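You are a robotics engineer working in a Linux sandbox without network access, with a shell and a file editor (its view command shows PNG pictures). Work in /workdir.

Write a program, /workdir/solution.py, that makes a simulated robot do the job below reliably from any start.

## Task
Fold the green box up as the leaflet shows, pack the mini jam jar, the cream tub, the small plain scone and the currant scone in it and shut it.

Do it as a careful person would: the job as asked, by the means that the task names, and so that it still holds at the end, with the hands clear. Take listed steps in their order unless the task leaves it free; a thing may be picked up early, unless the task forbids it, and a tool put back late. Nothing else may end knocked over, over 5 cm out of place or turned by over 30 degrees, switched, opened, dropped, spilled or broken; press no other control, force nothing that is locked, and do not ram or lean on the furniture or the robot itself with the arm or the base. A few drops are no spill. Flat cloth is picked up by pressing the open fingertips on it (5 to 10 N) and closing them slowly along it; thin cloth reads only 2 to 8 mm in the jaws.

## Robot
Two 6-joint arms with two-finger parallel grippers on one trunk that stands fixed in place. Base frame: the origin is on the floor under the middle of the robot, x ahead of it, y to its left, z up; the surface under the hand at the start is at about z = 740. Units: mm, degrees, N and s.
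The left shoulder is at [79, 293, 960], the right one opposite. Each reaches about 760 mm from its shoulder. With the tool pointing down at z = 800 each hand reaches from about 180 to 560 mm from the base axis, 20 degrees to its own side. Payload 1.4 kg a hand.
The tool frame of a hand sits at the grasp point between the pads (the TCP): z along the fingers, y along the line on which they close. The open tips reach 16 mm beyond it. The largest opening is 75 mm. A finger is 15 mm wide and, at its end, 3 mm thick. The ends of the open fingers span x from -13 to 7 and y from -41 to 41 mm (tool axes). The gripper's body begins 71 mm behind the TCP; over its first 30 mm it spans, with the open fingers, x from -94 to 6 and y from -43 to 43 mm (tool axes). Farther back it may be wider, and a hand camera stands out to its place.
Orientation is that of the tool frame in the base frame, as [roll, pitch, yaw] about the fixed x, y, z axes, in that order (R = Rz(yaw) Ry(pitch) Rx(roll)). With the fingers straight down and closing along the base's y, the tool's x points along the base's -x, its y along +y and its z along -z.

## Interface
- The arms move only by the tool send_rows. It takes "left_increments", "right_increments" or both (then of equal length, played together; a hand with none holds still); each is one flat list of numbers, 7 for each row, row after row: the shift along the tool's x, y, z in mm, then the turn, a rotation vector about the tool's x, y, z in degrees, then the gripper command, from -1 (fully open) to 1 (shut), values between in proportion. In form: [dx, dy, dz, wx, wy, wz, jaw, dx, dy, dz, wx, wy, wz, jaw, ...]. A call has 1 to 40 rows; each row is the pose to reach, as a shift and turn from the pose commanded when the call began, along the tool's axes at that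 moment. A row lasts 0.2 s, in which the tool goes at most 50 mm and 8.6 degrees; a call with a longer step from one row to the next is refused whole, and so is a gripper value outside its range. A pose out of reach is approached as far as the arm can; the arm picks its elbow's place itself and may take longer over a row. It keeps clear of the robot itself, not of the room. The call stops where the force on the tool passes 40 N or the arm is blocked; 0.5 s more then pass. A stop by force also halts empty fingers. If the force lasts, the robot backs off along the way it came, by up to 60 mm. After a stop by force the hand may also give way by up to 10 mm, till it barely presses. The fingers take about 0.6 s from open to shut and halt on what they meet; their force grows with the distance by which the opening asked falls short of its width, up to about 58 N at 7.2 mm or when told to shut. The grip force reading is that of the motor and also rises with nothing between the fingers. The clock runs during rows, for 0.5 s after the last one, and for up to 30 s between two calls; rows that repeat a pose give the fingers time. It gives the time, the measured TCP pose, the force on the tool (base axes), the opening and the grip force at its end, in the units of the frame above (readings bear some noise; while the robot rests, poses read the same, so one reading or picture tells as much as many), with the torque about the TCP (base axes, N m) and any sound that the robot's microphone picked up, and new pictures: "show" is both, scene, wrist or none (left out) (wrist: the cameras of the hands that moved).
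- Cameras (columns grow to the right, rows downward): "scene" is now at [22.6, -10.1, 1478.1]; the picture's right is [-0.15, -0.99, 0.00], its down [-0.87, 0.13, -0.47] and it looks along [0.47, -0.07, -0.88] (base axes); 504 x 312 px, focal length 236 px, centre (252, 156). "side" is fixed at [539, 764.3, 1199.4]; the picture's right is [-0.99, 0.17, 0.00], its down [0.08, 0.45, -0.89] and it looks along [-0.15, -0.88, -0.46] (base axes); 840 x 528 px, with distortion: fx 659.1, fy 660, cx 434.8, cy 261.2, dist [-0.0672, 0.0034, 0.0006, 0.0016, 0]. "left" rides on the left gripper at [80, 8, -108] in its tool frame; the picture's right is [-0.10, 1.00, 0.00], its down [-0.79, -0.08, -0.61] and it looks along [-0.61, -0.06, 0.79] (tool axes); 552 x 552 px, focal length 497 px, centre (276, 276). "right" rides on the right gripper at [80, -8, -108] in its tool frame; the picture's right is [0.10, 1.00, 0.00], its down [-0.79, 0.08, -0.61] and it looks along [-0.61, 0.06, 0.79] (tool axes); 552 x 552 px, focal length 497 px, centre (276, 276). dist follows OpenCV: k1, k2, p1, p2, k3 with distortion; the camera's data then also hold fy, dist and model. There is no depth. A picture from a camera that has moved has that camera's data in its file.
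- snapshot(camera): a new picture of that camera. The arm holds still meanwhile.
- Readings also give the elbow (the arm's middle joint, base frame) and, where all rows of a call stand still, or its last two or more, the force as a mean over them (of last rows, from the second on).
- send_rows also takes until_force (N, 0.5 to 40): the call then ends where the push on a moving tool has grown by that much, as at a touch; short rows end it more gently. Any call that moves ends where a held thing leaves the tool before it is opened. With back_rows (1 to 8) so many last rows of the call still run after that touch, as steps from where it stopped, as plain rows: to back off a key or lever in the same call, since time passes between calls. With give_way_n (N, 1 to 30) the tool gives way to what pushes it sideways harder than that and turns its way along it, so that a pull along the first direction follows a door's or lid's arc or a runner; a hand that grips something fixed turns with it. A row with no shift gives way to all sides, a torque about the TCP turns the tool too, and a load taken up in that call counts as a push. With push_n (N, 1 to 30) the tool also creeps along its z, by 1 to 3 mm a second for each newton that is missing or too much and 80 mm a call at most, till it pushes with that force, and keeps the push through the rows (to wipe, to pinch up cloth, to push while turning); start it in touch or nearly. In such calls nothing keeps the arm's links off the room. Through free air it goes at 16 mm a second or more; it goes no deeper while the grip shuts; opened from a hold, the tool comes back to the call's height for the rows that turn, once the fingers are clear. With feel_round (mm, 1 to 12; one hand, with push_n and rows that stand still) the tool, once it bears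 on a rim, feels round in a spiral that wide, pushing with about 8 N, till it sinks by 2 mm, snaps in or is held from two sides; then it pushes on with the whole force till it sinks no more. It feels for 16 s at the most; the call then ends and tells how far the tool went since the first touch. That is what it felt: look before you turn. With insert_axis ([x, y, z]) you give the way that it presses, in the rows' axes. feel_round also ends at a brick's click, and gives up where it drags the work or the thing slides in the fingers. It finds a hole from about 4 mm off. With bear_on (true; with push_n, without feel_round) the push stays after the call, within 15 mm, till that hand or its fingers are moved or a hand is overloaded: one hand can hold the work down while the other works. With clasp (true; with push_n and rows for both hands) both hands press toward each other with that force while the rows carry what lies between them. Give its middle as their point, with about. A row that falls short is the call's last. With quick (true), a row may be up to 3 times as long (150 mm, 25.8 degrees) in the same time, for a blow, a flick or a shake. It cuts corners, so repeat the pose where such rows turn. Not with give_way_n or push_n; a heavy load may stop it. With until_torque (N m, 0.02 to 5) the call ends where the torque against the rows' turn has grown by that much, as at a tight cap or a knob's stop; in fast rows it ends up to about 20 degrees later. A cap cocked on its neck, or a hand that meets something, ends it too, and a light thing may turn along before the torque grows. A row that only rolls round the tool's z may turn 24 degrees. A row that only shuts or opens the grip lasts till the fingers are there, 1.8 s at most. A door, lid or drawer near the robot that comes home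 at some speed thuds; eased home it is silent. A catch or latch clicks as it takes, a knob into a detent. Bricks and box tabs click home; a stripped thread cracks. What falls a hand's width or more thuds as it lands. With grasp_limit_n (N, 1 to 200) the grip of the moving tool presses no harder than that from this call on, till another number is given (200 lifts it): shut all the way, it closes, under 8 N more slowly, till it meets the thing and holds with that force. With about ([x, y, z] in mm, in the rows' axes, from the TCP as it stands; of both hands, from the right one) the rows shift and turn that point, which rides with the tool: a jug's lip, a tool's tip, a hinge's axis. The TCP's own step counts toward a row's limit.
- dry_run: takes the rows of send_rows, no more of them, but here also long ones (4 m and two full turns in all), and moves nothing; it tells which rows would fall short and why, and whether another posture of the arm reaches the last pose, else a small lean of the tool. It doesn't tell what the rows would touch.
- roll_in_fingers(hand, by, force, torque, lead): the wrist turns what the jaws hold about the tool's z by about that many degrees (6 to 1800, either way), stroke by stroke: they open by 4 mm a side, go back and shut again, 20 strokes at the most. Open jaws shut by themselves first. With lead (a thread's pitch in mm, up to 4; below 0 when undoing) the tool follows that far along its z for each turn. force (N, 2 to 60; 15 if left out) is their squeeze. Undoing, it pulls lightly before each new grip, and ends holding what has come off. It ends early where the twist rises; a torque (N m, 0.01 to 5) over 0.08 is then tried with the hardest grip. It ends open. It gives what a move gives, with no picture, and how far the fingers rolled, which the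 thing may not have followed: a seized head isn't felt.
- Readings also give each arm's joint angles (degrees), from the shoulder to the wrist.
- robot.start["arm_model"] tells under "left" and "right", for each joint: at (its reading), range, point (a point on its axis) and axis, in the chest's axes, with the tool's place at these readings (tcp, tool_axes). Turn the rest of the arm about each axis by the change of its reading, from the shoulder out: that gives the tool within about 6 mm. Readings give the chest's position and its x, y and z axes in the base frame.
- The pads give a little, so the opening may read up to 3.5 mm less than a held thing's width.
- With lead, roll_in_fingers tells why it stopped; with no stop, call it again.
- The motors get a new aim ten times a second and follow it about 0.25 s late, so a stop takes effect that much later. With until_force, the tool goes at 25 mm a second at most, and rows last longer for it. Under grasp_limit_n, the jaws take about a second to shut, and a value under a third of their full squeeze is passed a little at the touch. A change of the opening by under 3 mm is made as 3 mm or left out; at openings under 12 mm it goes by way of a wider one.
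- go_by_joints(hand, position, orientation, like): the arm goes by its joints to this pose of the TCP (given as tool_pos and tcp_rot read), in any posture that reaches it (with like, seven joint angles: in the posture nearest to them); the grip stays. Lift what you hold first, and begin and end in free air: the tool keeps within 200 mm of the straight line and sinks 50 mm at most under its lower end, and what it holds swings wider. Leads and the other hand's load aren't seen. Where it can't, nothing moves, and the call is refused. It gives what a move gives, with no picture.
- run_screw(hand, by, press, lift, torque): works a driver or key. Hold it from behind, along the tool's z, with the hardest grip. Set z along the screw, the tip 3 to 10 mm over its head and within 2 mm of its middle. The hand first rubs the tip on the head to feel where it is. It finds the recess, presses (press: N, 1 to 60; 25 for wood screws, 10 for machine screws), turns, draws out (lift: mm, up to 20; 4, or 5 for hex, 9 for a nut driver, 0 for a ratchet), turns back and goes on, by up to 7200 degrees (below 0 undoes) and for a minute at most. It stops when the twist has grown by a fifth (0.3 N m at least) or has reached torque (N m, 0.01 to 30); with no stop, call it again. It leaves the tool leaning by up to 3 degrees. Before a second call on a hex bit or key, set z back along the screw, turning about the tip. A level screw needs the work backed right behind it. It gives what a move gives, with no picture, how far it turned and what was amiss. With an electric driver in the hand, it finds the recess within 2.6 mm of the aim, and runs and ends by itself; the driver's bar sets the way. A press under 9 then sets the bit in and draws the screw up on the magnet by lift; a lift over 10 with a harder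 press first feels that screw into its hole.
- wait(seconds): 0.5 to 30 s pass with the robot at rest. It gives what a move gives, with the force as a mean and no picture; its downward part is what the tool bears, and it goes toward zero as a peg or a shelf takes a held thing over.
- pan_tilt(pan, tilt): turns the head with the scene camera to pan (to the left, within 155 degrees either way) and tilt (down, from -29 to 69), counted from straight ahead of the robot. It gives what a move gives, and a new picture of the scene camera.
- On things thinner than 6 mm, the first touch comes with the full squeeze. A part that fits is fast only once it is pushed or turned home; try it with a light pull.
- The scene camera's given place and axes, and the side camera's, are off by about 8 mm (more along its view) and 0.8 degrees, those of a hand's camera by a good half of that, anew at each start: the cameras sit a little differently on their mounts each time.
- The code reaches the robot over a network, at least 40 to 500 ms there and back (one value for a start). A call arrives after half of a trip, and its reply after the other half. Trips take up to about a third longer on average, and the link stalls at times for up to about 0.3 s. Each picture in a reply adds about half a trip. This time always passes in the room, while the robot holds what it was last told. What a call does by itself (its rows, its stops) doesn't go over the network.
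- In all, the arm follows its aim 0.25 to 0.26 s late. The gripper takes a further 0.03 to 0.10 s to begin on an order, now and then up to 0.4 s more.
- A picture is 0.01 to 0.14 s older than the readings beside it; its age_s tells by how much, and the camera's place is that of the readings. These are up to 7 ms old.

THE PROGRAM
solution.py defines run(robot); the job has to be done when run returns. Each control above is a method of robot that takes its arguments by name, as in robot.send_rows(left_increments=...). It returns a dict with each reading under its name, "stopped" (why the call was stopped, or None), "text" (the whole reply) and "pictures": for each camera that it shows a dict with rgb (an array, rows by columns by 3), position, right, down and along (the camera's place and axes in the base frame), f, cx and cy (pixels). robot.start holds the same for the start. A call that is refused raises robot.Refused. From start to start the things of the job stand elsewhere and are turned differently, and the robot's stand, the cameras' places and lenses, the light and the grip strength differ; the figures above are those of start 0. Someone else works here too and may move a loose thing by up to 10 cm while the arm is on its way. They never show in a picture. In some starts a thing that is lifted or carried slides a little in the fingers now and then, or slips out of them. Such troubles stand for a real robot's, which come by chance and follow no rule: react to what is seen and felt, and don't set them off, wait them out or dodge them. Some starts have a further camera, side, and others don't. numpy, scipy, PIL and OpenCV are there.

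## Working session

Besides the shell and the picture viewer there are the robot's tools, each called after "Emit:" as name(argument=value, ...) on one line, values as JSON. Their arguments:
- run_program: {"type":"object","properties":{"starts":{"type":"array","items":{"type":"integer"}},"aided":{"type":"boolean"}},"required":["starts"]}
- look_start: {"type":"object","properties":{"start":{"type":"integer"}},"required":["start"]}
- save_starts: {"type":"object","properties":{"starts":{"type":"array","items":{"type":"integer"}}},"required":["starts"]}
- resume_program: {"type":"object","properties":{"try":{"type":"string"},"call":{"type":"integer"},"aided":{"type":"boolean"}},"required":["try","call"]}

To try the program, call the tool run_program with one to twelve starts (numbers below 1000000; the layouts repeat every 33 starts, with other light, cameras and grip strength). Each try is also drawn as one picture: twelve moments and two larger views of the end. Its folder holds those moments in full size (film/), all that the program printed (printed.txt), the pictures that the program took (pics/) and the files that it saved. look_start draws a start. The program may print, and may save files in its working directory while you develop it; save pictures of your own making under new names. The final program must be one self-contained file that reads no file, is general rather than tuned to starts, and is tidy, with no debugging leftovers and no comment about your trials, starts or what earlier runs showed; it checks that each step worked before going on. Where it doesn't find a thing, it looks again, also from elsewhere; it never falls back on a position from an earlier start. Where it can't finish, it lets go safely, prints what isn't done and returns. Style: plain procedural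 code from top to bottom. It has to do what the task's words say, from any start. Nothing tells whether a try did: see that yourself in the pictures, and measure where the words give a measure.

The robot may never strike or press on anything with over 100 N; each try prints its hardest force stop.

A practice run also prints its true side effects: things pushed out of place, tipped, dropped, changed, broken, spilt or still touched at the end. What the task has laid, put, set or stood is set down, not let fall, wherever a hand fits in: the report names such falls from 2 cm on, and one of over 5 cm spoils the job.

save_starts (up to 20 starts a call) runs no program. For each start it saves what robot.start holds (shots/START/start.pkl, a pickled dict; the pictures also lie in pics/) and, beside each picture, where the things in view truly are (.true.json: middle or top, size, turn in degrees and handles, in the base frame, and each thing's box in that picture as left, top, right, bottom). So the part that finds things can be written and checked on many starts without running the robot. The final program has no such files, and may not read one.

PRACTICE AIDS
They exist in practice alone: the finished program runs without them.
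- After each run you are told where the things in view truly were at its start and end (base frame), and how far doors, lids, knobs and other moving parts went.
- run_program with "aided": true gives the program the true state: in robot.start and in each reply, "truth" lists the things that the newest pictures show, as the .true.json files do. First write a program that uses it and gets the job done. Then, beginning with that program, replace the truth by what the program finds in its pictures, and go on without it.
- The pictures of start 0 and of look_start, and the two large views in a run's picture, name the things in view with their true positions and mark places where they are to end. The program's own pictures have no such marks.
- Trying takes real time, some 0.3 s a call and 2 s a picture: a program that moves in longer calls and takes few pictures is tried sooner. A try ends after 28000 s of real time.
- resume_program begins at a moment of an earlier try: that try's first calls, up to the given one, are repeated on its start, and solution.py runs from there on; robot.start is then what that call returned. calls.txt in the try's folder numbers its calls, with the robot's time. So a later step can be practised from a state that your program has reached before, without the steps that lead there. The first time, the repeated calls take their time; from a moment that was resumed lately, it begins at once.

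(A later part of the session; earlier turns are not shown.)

```bash
cd /workdir; wc -l src/*.py
```

```text
   55 src/a_base.py
  243 src/b_model.py
  264 src/c_move.py
  234 src/d_see.py
  113 src/e_find.py
  429 src/f_carry.py
  480 src/g_fold.py
  284 src/h_shut.py
 2102 total
```

```bash
cd /workdir; cat src/a_base.py src/b_model.py src/c_move.py
```

```text
"""Fold the flat mailer box, pack the four cream-tea things in it and shut it.

Lengths are in mm and angles in degrees. The work is done in the table frame: x to the robot's
right, y ahead of it, z up from the table top. The box frame has its origin in the middle of the
box's floor, x toward its right side wall and y toward its lid.
"""
import re
from types import SimpleNamespace

import cv2
import numpy as np
from scipy import ndimage
from scipy.optimize import lsq_linear
from scipy.spatial.transform import Rotation

HANDS = ("left", "right")
SIDE = {"left": -1, "right": 1}
OTHER = {"left": "right", "right": "left"}
TABLE_AXES = np.array([[0.0, -1, 0], [1, 0, 0], [0, 0, 1]])
TABLE_ORIGIN = np.array([0.0, 0, 740])
X, Y, Z = np.eye(3)

S = SimpleNamespace()


class Failed(Exception):
    """A step could not be done."""


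def turn(vector):
    """Rotation matrix of a rotation vector."""
    return cv2.Rodrigues(np.radians(np.array(vector, float)))[0]


def turn_vector(matrix):
    return Rotation.from_matrix(matrix).as_rotvec(degrees=True)


def turned(point, angle):
    """A point of the plane, turned about the origin."""
    return np.asarray(point, float) @ turn(Z * angle)[:2, :2].T


def sin(angle):
    return np.sin(np.radians(angle))


def cos(angle):
    return np.cos(np.radians(angle))


def wrap(angle):
    return (angle + 180) % 360 - 180


# ---------------------------------------------------------------- the blank

CARD = 3.0
WALL_Y, WALL_HIGH, LID_Y, TUCK_Y = 61.5, 65.8, 127.3, 247.5
EAR_X, SIDE_X, TOP_X, INNER_X, EDGE_X, WING_X = 99.6, 103.3, 169.3, 176.0, 237.9, 91.3


def mirrored(outline, x=-1, y=1):
    return [(x * a, y * b) for a, b in reversed(outline)]


def whole(half, x=-1, y=1):
    return half + mirrored(half, x, y)


def make_panels():
    """Name -> parent, a point and the axis of its crease, and its outline on the flat blank."""
    ear = [(EAR_X, 64.2), (151, 64.2), (155.4, 68), (155.4, 110), (128, 123.3), (EAR_X, 125)]
    wing = [(WING_X, 129.5), (105, 133), (117, 140.3), (132, 156), (147.4, 181), (147.4, 221),
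            (WING_X, 240)]
    tuck = [(87, TUCK_Y), (87, 288), (84, 297.5), (77, 304.5), (67, 307.8)]
    front = [(0, -117), (7, -119), (10.5, -127), (EAR_X, -127), (EAR_X, -WALL_Y)]
    panels = {
        "floor": (None, (0, WALL_Y), -X, whole([(SIDE_X, -WALL_Y), (SIDE_X, WALL_Y)])),
        "front": ("floor", (0, -WALL_Y), -X, front + mirrored(front[1:])),
        "back": ("floor", (0, WALL_Y), X, whole([(EAR_X, WALL_Y), (EAR_X, LID_Y)])),
        "lid": ("back", (0, LID_Y), X, whole([(WING_X, LID_Y), (WING_X, TUCK_Y)])),
        "tuck": ("lid", (0, TUCK_Y), X, whole(tuck)),
    }
    for hand, s in SIDE.items():
        for name, parent, x, outline in (
                ("outer", "floor", SIDE_X, whole([(SIDE_X, -62.5), (TOP_X, -62.5)], 1, -1)),
                ("top", hand + " outer", TOP_X, whole([(TOP_X, -59), (INNER_X, -58.7)], 1, -1)),
                ("inner", hand + " top", INNER_X, whole([(INNER_X, -58.7), (EDGE_X, -55.8)], 1, -1)),
                ("front ear", "front", EAR_X, mirrored(ear, 1, -1)),
                ("back ear", "back", EAR_X, ear),
                ("wing", "lid", WING_X, wing)):
            panels[f"{hand} {name}"] = (parent, (s * x, 0), -s * Y,
                                        outline if s > 0 else mirrored(outline))
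    return panels


PANELS = make_panels()
NAMES = list(PANELS)
SLOTS = [[(x, y), (x, y + 25.5), (x + 5.5, y + 25.5), (x + 5.5, y)]
         for x in (-98.5, 93) for y in (-45, 19.5)]


def make_blank_map():
    """Picture of the flat blank, 2 pixels a mm, that holds each panel's number plus one."""
    image = np.zeros((1300, 1300), np.uint8)
    shapes = [(k + 1, PANELS[name][3]) for k, name in enumerate(NAMES)] + [(0, s) for s in SLOTS]
    for value, outline in shapes:
        cv2.fillPoly(image, [np.int32((np.array(outline) + 325) * 16)], value, shift=3)
    return image


BLANK_MAP = make_blank_map()


def panel_at(points):
    """Number of the panel at each point of the flat blank, -1 where there is none."""
    cell = np.clip(np.round((points[..., :2] + 325) * 2), 0, 1299).astype(int)
    return BLANK_MAP[cell[..., 1], cell[..., 0]].astype(int) - 1


def make_edges():
    """Points along all panels' edges: panel, place, outward normal, and whether the edge is cut."""
    shapes = [(k, PANELS[name][3]) for k, name in enumerate(NAMES)] + [(0, s) for s in SLOTS]
    rows = []
    for k, outline in shapes:
        corners = np.array(outline, float)
        for a, b in zip(corners, np.roll(corners, -1, 0)):
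            length = np.linalg.norm(b - a)
            count = int(length / 4.5)
            normal = np.array([b[1] - a[1], a[0] - b[0]]) / length
            rows += [(k, *(a + (b - a) * (i + 0.5) / count), 0, *normal, 0) for i in range(count)]
    rows = np.array(rows)
    rows = rows[(abs(rows[:, 1]) < EDGE_X - 0.5) | (abs(abs(rows[:, 2]) - 32) > 12)]
    cut = panel_at(rows[:, 1:4] + rows[:, 4:7]) < 0
    return rows[:, 0].astype(int), rows[:, 1:4], rows[:, 4:7], cut


EDGE_PANEL, EDGE_POINT, EDGE_NORMAL, EDGE_CUT = make_edges()

# The estimate is one vector: each arm's errors, the head camera's, the box's place, its creases.
# The floor's "crease" is its tilt against the table: the blank can rock back on its lid.
ARM = {"left": 0, "right": 32}
HEAD = slice(64, 70)
BOX = slice(70, 73)
CREASE = {name: 73 + k for k, name in enumerate(NAMES)}
SIZE = 73 + len(NAMES)


def panel_frames(x):
    """Rotation and shift that take each panel's middle plane from the flat blank to the table."""
    frames = {None: (turn(Z * x[BOX][2]), np.array([*x[BOX][:2], CARD / 2]))}
    for name in NAMES:
        parent, point, axis, _ = PANELS[name]
        point = np.array([*point, 0.0])
        rotation, shift = frames[parent]
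        fold = turn(axis * x[CREASE[name]])
        frames[name] = (rotation @ fold, shift + rotation @ (point - fold @ point))
    return np.array([frames[name][0] for name in NAMES]), np.array([frames[name][1] for name in NAMES])


def carries(name, child):
    """Whether folding the crease of one panel moves the other."""
    return child is not None and (name == child or carries(name, PANELS[child][0]))


CARRIED = {name: np.array([carries(name, child) for child in NAMES]) for name in CREASE}


def crease(name):
    return S.x[CREASE[name]]


def expect(index, value=None, spread=0.0, afresh=False):
    """Tell the estimate that some of its entries may have changed."""
    index = np.atleast_1d(np.arange(SIZE)[index])
    if afresh:
        S.cov[index] = 0
        S.cov[:, index] = 0
    if value is not None:
        S.x[index] = value
    S.cov[index, index] += np.square(spread)


def expect_crease(name, angle, spread):
    expect(CREASE[name], angle, spread, afresh=True)


# ---------------------------------------------------------------- the arms

JOINTS = [0, 1, 3, 4, 5, 6]
STIFFNESS = np.array([80, 80, 80, 10, 10, 10]) * 1000.0
FRICTION_LAG = np.array([0.27, 0.7, 0.57, 0.42, 0.47, 0.42])
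SERVO_BIAS = np.array([0, 0, -0.2, 0.05, 0, 0])
BACKLASH = np.array([0.17, 0.05, 0.03, 0.07, 0.04, 0.06])
# Spread of an arm's errors: joint zeros, the six links, the stand's tilt, the camera's mount.
ARM_SPREAD = np.r_[0.8, 0.8, 0.8, 2.2, 1.8, 3, [6] * 3, [2] * 15, 0.4, 0.4, 3.5, 2, 5, [0.3] * 3]
STRAIGHTEST_ELBOW = 22
PLATFORM_Y, PLATFORM_HIGH = 160, 125
FINGERS_DOWN = np.array([[0.0, -1, 0], [-1, 0, 0], [0, 0, -1]])


def read_pose(hand):
    place = TABLE_AXES @ (np.array(S.reply[hand + "_tool_pos"]) - TABLE_ORIGIN)
    axes = Rotation.from_euler("xyz", S.reply[hand + "_tcp_rot"], degrees=True).as_matrix()
    return place, TABLE_AXES @ axes


def make_arm(hand):
    model = S.reply["arm_model"][hand]
    chest = np.array(S.reply["chest position"]) - TABLE_ORIGIN
    axes = np.array(model["axis"])[JOINTS] @ TABLE_AXES.T
    points = (np.r_[np.array(model["point"])[JOINTS], [model["tcp"]]] + chest) @ TABLE_AXES.T
    limits = np.array(model["range"])[JOINTS]
    limits[2, 0] = STRAIGHTEST_ELBOW
    return SimpleNamespace(
        zero=np.array(model["at"])[JOINTS], limits=limits,
        axes=axes / np.linalg.norm(axes, axis=1)[:, None], links=np.diff(points, axis=0, prepend=0),
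        tool=Rotation.from_matrix(TABLE_AXES @ np.array(model["tool_axes"]).T).as_matrix(),
        way=np.zeros(6), mount=None, mounted=False, unsure=False)


def chain(hand, joints, errors=np.zeros(32)):
    """The tool's place and axes at these joint angles, and each joint's point, axis and frame."""
    arm = S.arm[hand]
    frame, place = turn([*errors[24:26], 0]), arm.links[0] + errors[6:9]
    points, axes, frames = [], [], []
    for i in range(6):
        points.append(place)
        axes.append(frame @ arm.axes[i])
        frame = frame @ turn(arm.axes[i] * (joints[i] + errors[i] - arm.zero[i]))
        frames.append(frame)
        place = place + frame @ (arm.links[i + 1] + (errors[9 + 3 * i:12 + 3 * i] if i < 5 else 0))
    return place, frame @ arm.tool, np.array(points), np.array(axes), frames


def arm_errors(hand, x=None):
    return (S.x if x is None else x)[ARM[hand]:ARM[hand] + 32]


def joint_margin(hand, joints):
    limits = S.arm[hand].limits
    return min((joints - limits[:, 0]).min(), (limits[:, 1] - joints).min())


def solve_joints(hand, place, axes, joints, errors=np.zeros(32)):
    """Joint angles for a tool pose, and how far the nearest one is from its limit."""
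    for _ in range(40):
        got_place, got_axes, points, joint_axes, _ = chain(hand, joints, errors)
        miss = np.r_[place - got_place, 3.5 * turn_vector(axes @ got_axes.T)]
        if abs(miss).max() < 0.1:
            return joints, joint_margin(hand, joints)
        slope = np.r_[np.radians(np.cross(joint_axes, got_place - points)).T, 3.5 * joint_axes.T]
        step = np.linalg.solve(slope.T @ slope + 0.005 * np.eye(6), slope.T @ miss)
        joints = joints + step * min(1, 20 / abs(step).max())
    return joints, -99.0


def read_joints(hand):
    rough = np.array(S.reply[hand + "_joint angles"])[JOINTS]
    return solve_joints(hand, *read_pose(hand), rough)[0]


def link_angles(hand):
    return read_joints(hand) - BACKLASH * S.arm[hand].way


def true_pose(hand):
    return chain(hand, link_angles(hand), arm_errors(hand))[:2]


def body_spheres(hand, joints, gap):
    """The gripper, its camera, the wrist and the forearm as rows of centre and radius."""
    place, axes, points, _, _ = chain(hand, joints, arm_errors(hand))
    rods = [((-43, 0, -95), (-43, 0, -175), 31), ((-10, 0, -112), (70, 0, -112), 10),
            ((87, 0, -112), (87, 0, -112), 24)]
    for s in (-1, 1):
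        y = s * gap / 2
        rods += [((2, y + s * 2, 11), (0, y + s * 5, -12), 6),
                 ((-4, y + s * 9, -26), (-4, y + s * 12, -50), 12),
                 ((-12, y + s * 4, -2), (-42, y + s * 8, -33), 7),
                 ((-28, y + s * 11, -45), (-84, y + s * 11, -58), 12),
                 ((-10, s * 22, -72), (-80, s * 22, -72), 20)]
    rods = [(place + axes @ a, place + axes @ b, r) for a, b, r in rods]
    wrist = place + axes @ (-43, 0, -168)
    housing = wrist + (points[4] - wrist) * 72 / np.linalg.norm(points[4] - wrist)
    rods += [(wrist, housing, 32), (housing, points[3], 34), (points[3], points[2], 36),
             (points[2], points[1], 36)]
    return np.array([(*c, r) for a, b, r in rods
                     for c in np.linspace(a, b, int(np.linalg.norm(b - a) / r) + 2)])


def platform_room(spheres):
    """How far a hand and its forearm are from the platform that the robot stands on."""
    beyond = np.maximum(spheres[:-7, 1:3] - (PLATFORM_Y, PLATFORM_HIGH), 0)
    return (np.linalg.norm(beyond, axis=1) - spheres[:-7, 3]).min()


# ---------------------------------------------------------------- moving

def pose(x, y, z, yaw=0, lean=(0, 0), gap=0, finger=0, push=(0, 0, 0), bear=0):
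    """A hand's pose. At yaw 0 its camera is toward the robot and its jaws close along x; lean tips
    its body toward x and y. The place is that of the middle between the fingertips, or with finger
    1 or -1 that of the inner edge of the fingertip that is on the right or left at yaw 0.
    push is the force in N with which that point is to bear on what it meets there, or with bear the
    point that lies so far up the fingers."""
    return np.array([x, y, z, yaw, *lean, gap, finger, *push, bear], float)


def pose_of(point, axes, gap=0, finger=0, push=(0, 0, 0), bear=0):
    """The pose with the tool's axes as given."""
    up = -axes[:, 2]
    lean = up[:2] * np.degrees(np.arccos(min(up[2], 1))) / max(np.linalg.norm(up[:2]), 1e-9)
    level = turn([lean[1], -lean[0], 0]) @ axes
    yaw = np.degrees(np.arctan2(level[0, 0], -level[1, 0]))
    return pose(*point, yaw, lean, gap, finger, push, bear)


def changed(p, shift=(0, 0, 0), z=None, gap=None, push=(0, 0, 0)):
    p = p.copy()
    p[:3] += shift
    p[8:11] = push
    p[2], p[6] = p[2] if z is None else z, p[6] if gap is None else gap
    return p


def on_box(p):
    """A pose given in the box frame, in the table frame."""
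    x, y, yaw = S.x[BOX]
    return np.r_[turned(p[:2], yaw) + (x, y), p[2], p[3] + yaw, turned(p[4:6], yaw), p[6:8],
                 turned(p[8:10], yaw), p[10:]]


def to_box(point):
    return np.r_[turned(point[:2] - S.x[BOX][:2], -S.x[BOX][2]), point[2:3]]


def tip_offset(p):
    return np.array([2, -p[7] * p[6] / 2, 16])


def tool_pose(p):
    axes = turn([-p[5], p[4], 0]) @ turn(Z * p[3]) @ FINGERS_DOWN
    return p[:3] - axes @ tip_offset(p), axes


def tip(hand):
    """Where the point of the hand that its last pose named has truly got to."""
    place, axes = true_pose(hand)
    return place + axes @ tip_offset(S.arm[hand].goal)


def joints_for(hand, p, near=None):
    if near is None:
        out = p[:2] - S.arm[hand].links[0][:2]
        heading = -SIDE[hand] * np.degrees(np.arctan2(out[0], out[1]))
        near = np.array([heading, 30, 90, 60, 90, 0.0])
        near[5] = heading - SIDE[hand] * p[3]
    return solve_joints(hand, *tool_pose(p), near, arm_errors(hand))


def nearest_joints(hand, p, near):
    """Joint angles for a pose. Where their limits do not allow it, the tool's turn gives way."""
    joints, margin = joints_for(hand, p, near)
    if margin > 3:
        return joints
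    low, high = S.arm[hand].limits.T + [[3], [-3]]
    joints, axes = np.clip(near, low, high), tool_pose(p)[1]
    for _ in range(30):
        place, got_axes, points, joint_axes, _ = chain(hand, joints, arm_errors(hand))
        place = place + got_axes @ tip_offset(p)
        miss = np.r_[p[:3] - place, 0.3 * turn_vector(axes @ got_axes.T), np.zeros(6)]
        slope = np.r_[np.radians(np.cross(joint_axes, place - points)).T, 0.3 * joint_axes.T, 0.1 * np.eye(6)]
        step = lsq_linear(slope, miss, (np.maximum(low - joints, -10), np.minimum(high - joints, 10)), "bvls").x
        joints = joints + step
        if abs(step).max() < 0.03:
            break
    note_bend(hand, p, miss)  #DEV
    if np.linalg.norm(miss[:3]) > 6:
        raise Failed(f"the {hand} hand does not reach {p[:3].round()}")
    return joints


def reaches(hand, *poses, margin=4):
    return all(joints_for(hand, p)[1] > margin for p in poses)


def hand_spheres(hand, p):
    return body_spheres(hand, joints_for(hand, p)[0], p[6])


def hands_apart(left, right):
    """How near the two arms come to each other in these poses."""
    a, b = hand_spheres("left", left), hand_spheres("right", right)
    return (np.linalg.norm(a[:, None, :3] - b[:, :3], axis=2) - a[:, 3:] - b[:, 3]).min()


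def call(name, **arguments):
    reply = getattr(S.robot, name)(**arguments)
    S.calls += 1  #DEV
    note_truth(reply)  #DEV
    if "left_tool_pos" in reply:
        S.reply = reply
    return reply


def jump(hand, p):
    """Go by the joints through free air. This also fixes the pose that later rows start from."""
    arm = S.arm[hand]
    joints = joints_for(hand, p)[0]
    place, axes = chain(hand, joints)[:2]
    angles = Rotation.from_matrix(TABLE_AXES.T @ axes).as_euler("xyz", degrees=True)
    call("go_by_joints", hand=hand, position=(TABLE_AXES.T @ place + TABLE_ORIGIN).tolist(),
         orientation=angles.tolist(), like=np.insert(joints, 2, 0).tolist())
    arm.way = np.sign(joints - arm.joints)
    arm.command, arm.joints, arm.goal, arm.unsure = (place, axes), joints, changed(p, gap=arm.goal[6]), False


def plan_rows(hand, poses, step, spin):
    """Rows along straight lines through the poses, led so as to make up for the joints' friction.
    Fast ones slow down at the end, or the soft arm would swing."""
    arm = S.arm[hand]
    here, joints, way, rows = arm.goal, arm.joints, arm.way, []
    for number, there in enumerate(poses):
        (a, a_axes), (b, b_axes) = tool_pose(here), tool_pose(there)
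        swing = np.linalg.norm(turn_vector(b_axes @ a_axes.T))
        length = np.linalg.norm(b - a) + 2.5 * np.linalg.norm(there[8:11] - here[8:11])
        count = int(max(length / step, max(swing, abs(there[3] - here[3])) / spin)) + 1
        slowing = number == len(poses) - 1 and length > 30 and step > 19
        for share in 1 - np.linspace(1, 0, count * (1 + slowing) + 1)[1:] ** (1 + slowing):
            p = here + (there - here) * share
            solved = nearest_joints(hand, p, joints)
            points, axes = chain(hand, solved, arm_errors(hand))[2:4]
            levers = p[:3] - p[11] * tool_pose(p)[1][:, 2] - points
            solved = solved + np.degrees(np.cross(axes, levers) @ p[8:11] / STIFFNESS)
            solved = np.clip(solved, arm.limits[:, 0] + 1.5, arm.limits[:, 1] - 1.5)
            way, joints = np.clip(way + (solved - joints) / 0.1, -1, 1), solved
            command = chain(hand, joints + SERVO_BIAS + (FRICTION_LAG + BACKLASH) * way)[:2]
            last = rows[-1][0] if rows else arm.command
            shift, swing = command[0] - last[0], turn_vector(command[1] @ last[1].T)
            parts = int(max(np.linalg.norm(shift) / 49, np.linalg.norm(swing) / 8.5)) + 1
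            rows += [((last[0] + shift * i / parts, turn(swing * i / parts) @ last[1]), p, joints, way, number)
                     for i in range(1, parts + 1)]
        here = there
        note_room(hand, there)  #DEV
    return rows


def move_both(paths, step=30, spin=6, again=True, **options):
    """Play a path for each named hand. If a bump stops the robot, go on once more, slowly.
    Returns whether the paths were played to their ends."""
    plans = {hand: plan_rows(hand, poses, step, spin) for hand, poses in paths.items()}
    total = max(map(len, plans.values()))
    for first in range(0, total, 40):
        arguments = {}
        for hand, rows in plans.items():
            arm, numbers = S.arm[hand], []
            place, axes = arm.command
            for k in range(first, min(first + 40, total)):
                arm.command, arm.goal, arm.joints, arm.way, _ = rows[min(k, len(rows) - 1)]
                numbers += [*(arm.command[0] - place) @ axes, *turn_vector(axes.T @ arm.command[1]),
                            np.clip(1 - arm.goal[6] / 37.5, -1, 1)]
            arguments[hand + "_increments"] = [float(n) for n in numbers]
        reply = call("send_rows", **arguments, **options)
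        early = re.search(r"(stopped in|as far as the arm can:) row (\d+)", reply["text"])
        if early or reply["stopped"]:
            log("STOP", where(), reply["stopped"], [l for l in reply["text"].split("\n") if "short" in l])  #DEV
            rest_of = {}
            for hand, rows in plans.items():
                arm, row = S.arm[hand], rows[min(first + int(early[2]) if early else total, len(rows)) - 1]
                arm.command, arm.goal, arm.joints, arm.way, number = row
                arm.unsure, rest_of[hand] = True, paths[hand][number:]
            if reply["stopped"]:
                recover(plans)
            return bool(reply["stopped"]) and again and move_both(rest_of, step / 2, spin, False, **options)
    note_move(plans)  #DEV
    return True


def recover(moving):
    """A stop makes both arms forget what they were told. A hand that held still takes up its push again."""
    goals = {hand: here(hand) for hand in HANDS}
    for hand in HANDS:
        take_stock(hand)
        S.arm[hand].unsure = True
    for hand, p in goals.items():
        if hand not in moving and p[8:11].any():
            move(hand, p, step=8, again=False)


def move(hand, *poses, **options):
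    return move_both({hand: poses}, **options)


def give(hand):
    """The matrix of how many mm the point of the hand yields for each newton."""
    points, axes = chain(hand, S.arm[hand].joints)[2:4]
    levers = np.cross(axes, here(hand)[:3] - points)
    return levers.T @ (levers / STIFFNESS[:, None])


def steer(hand, poses, most=4):
    """Go through poses against a load, adding to their push what it takes to get there."""
    extra = np.zeros(3)
    for p in poses:
        for _ in range(3):
            move(hand, changed(p, push=p[8:11] + extra), step=8)
            lag = p[:3] - tip(hand)
            state(hand, (p[8:11].round(1), extra.round(1))); peek("", hand)  #DEV
            extra = np.clip(extra + 0.6 * np.linalg.solve(give(hand) + np.eye(3), lag), -most, most)
            if np.linalg.norm(lag) < 4.5:
                break
    return np.linalg.norm(lag)


def sweep(hand, pose_at, angle, end, force, rise=0.05, most=9, stride=13):
    """Push a panel round from one angle to another. The arm is soft, so it is told both the place
    and the push, which grows by the rise for each degree and by what the hand still lags.
    Returns the last push."""
    for _ in range(int((end - angle) / stride) + 6):
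        goal = min(angle + stride, end)
        p, way = pose_at(goal), (pose_at(goal + 0.5) - pose_at(goal - 0.5))[:3]
        pace = np.linalg.norm(way)
        way, force = way / pace, min(force + rise * (goal - angle), most)
        if not move(hand, changed(p, push=p[8:11] + way * force), step=14):
            break
        lag = (p[:3] - tip(hand)) @ way
        log("sweep", round(goal), "lag", round(lag, 1), "force", round(force, 1), to_box(tip(hand)))  #DEV
        angle = goal - lag / pace
        if angle > end - 3 or (goal, force) == (end, most):
            break
        force = np.clip(force + 0.7 * lag / (way @ give(hand) @ way), 0, most)
    return force


def take_stock(hand):
    """Take the pose that the arm reads for the one it was last told."""
    arm = S.arm[hand]
    place, axes = true_pose(hand)
    arm.goal = pose_of(place + axes @ tip_offset(arm.goal), axes, *arm.goal[6:8])
    arm.command, arm.joints = read_pose(hand), read_joints(hand)


def here(hand):
    return S.arm[hand].goal.copy()


def set_up(robot):
    S.robot, S.reply = robot, robot.start
    S.calls = 0  #DEV
    S.x = np.zeros(SIZE)
    S.cov = np.diag(np.r_[ARM_SPREAD, ARM_SPREAD, [8] * 3, [0.8] * 3, np.zeros(SIZE - 70)] ** 2)
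    S.arm = {hand: make_arm(hand) for hand in HANDS}
    S.things, S.packed, S.held = {}, [], None
    for hand, arm in S.arm.items():
        arm.goal = pose(0, 0, 0, gap=75)
        take_stock(hand)
        place, axes = read_pose(hand)
        eye, view = given_camera(S.reply["pictures"][hand])
        arm.mount = ((eye - place) @ axes, axes.T @ view)
```

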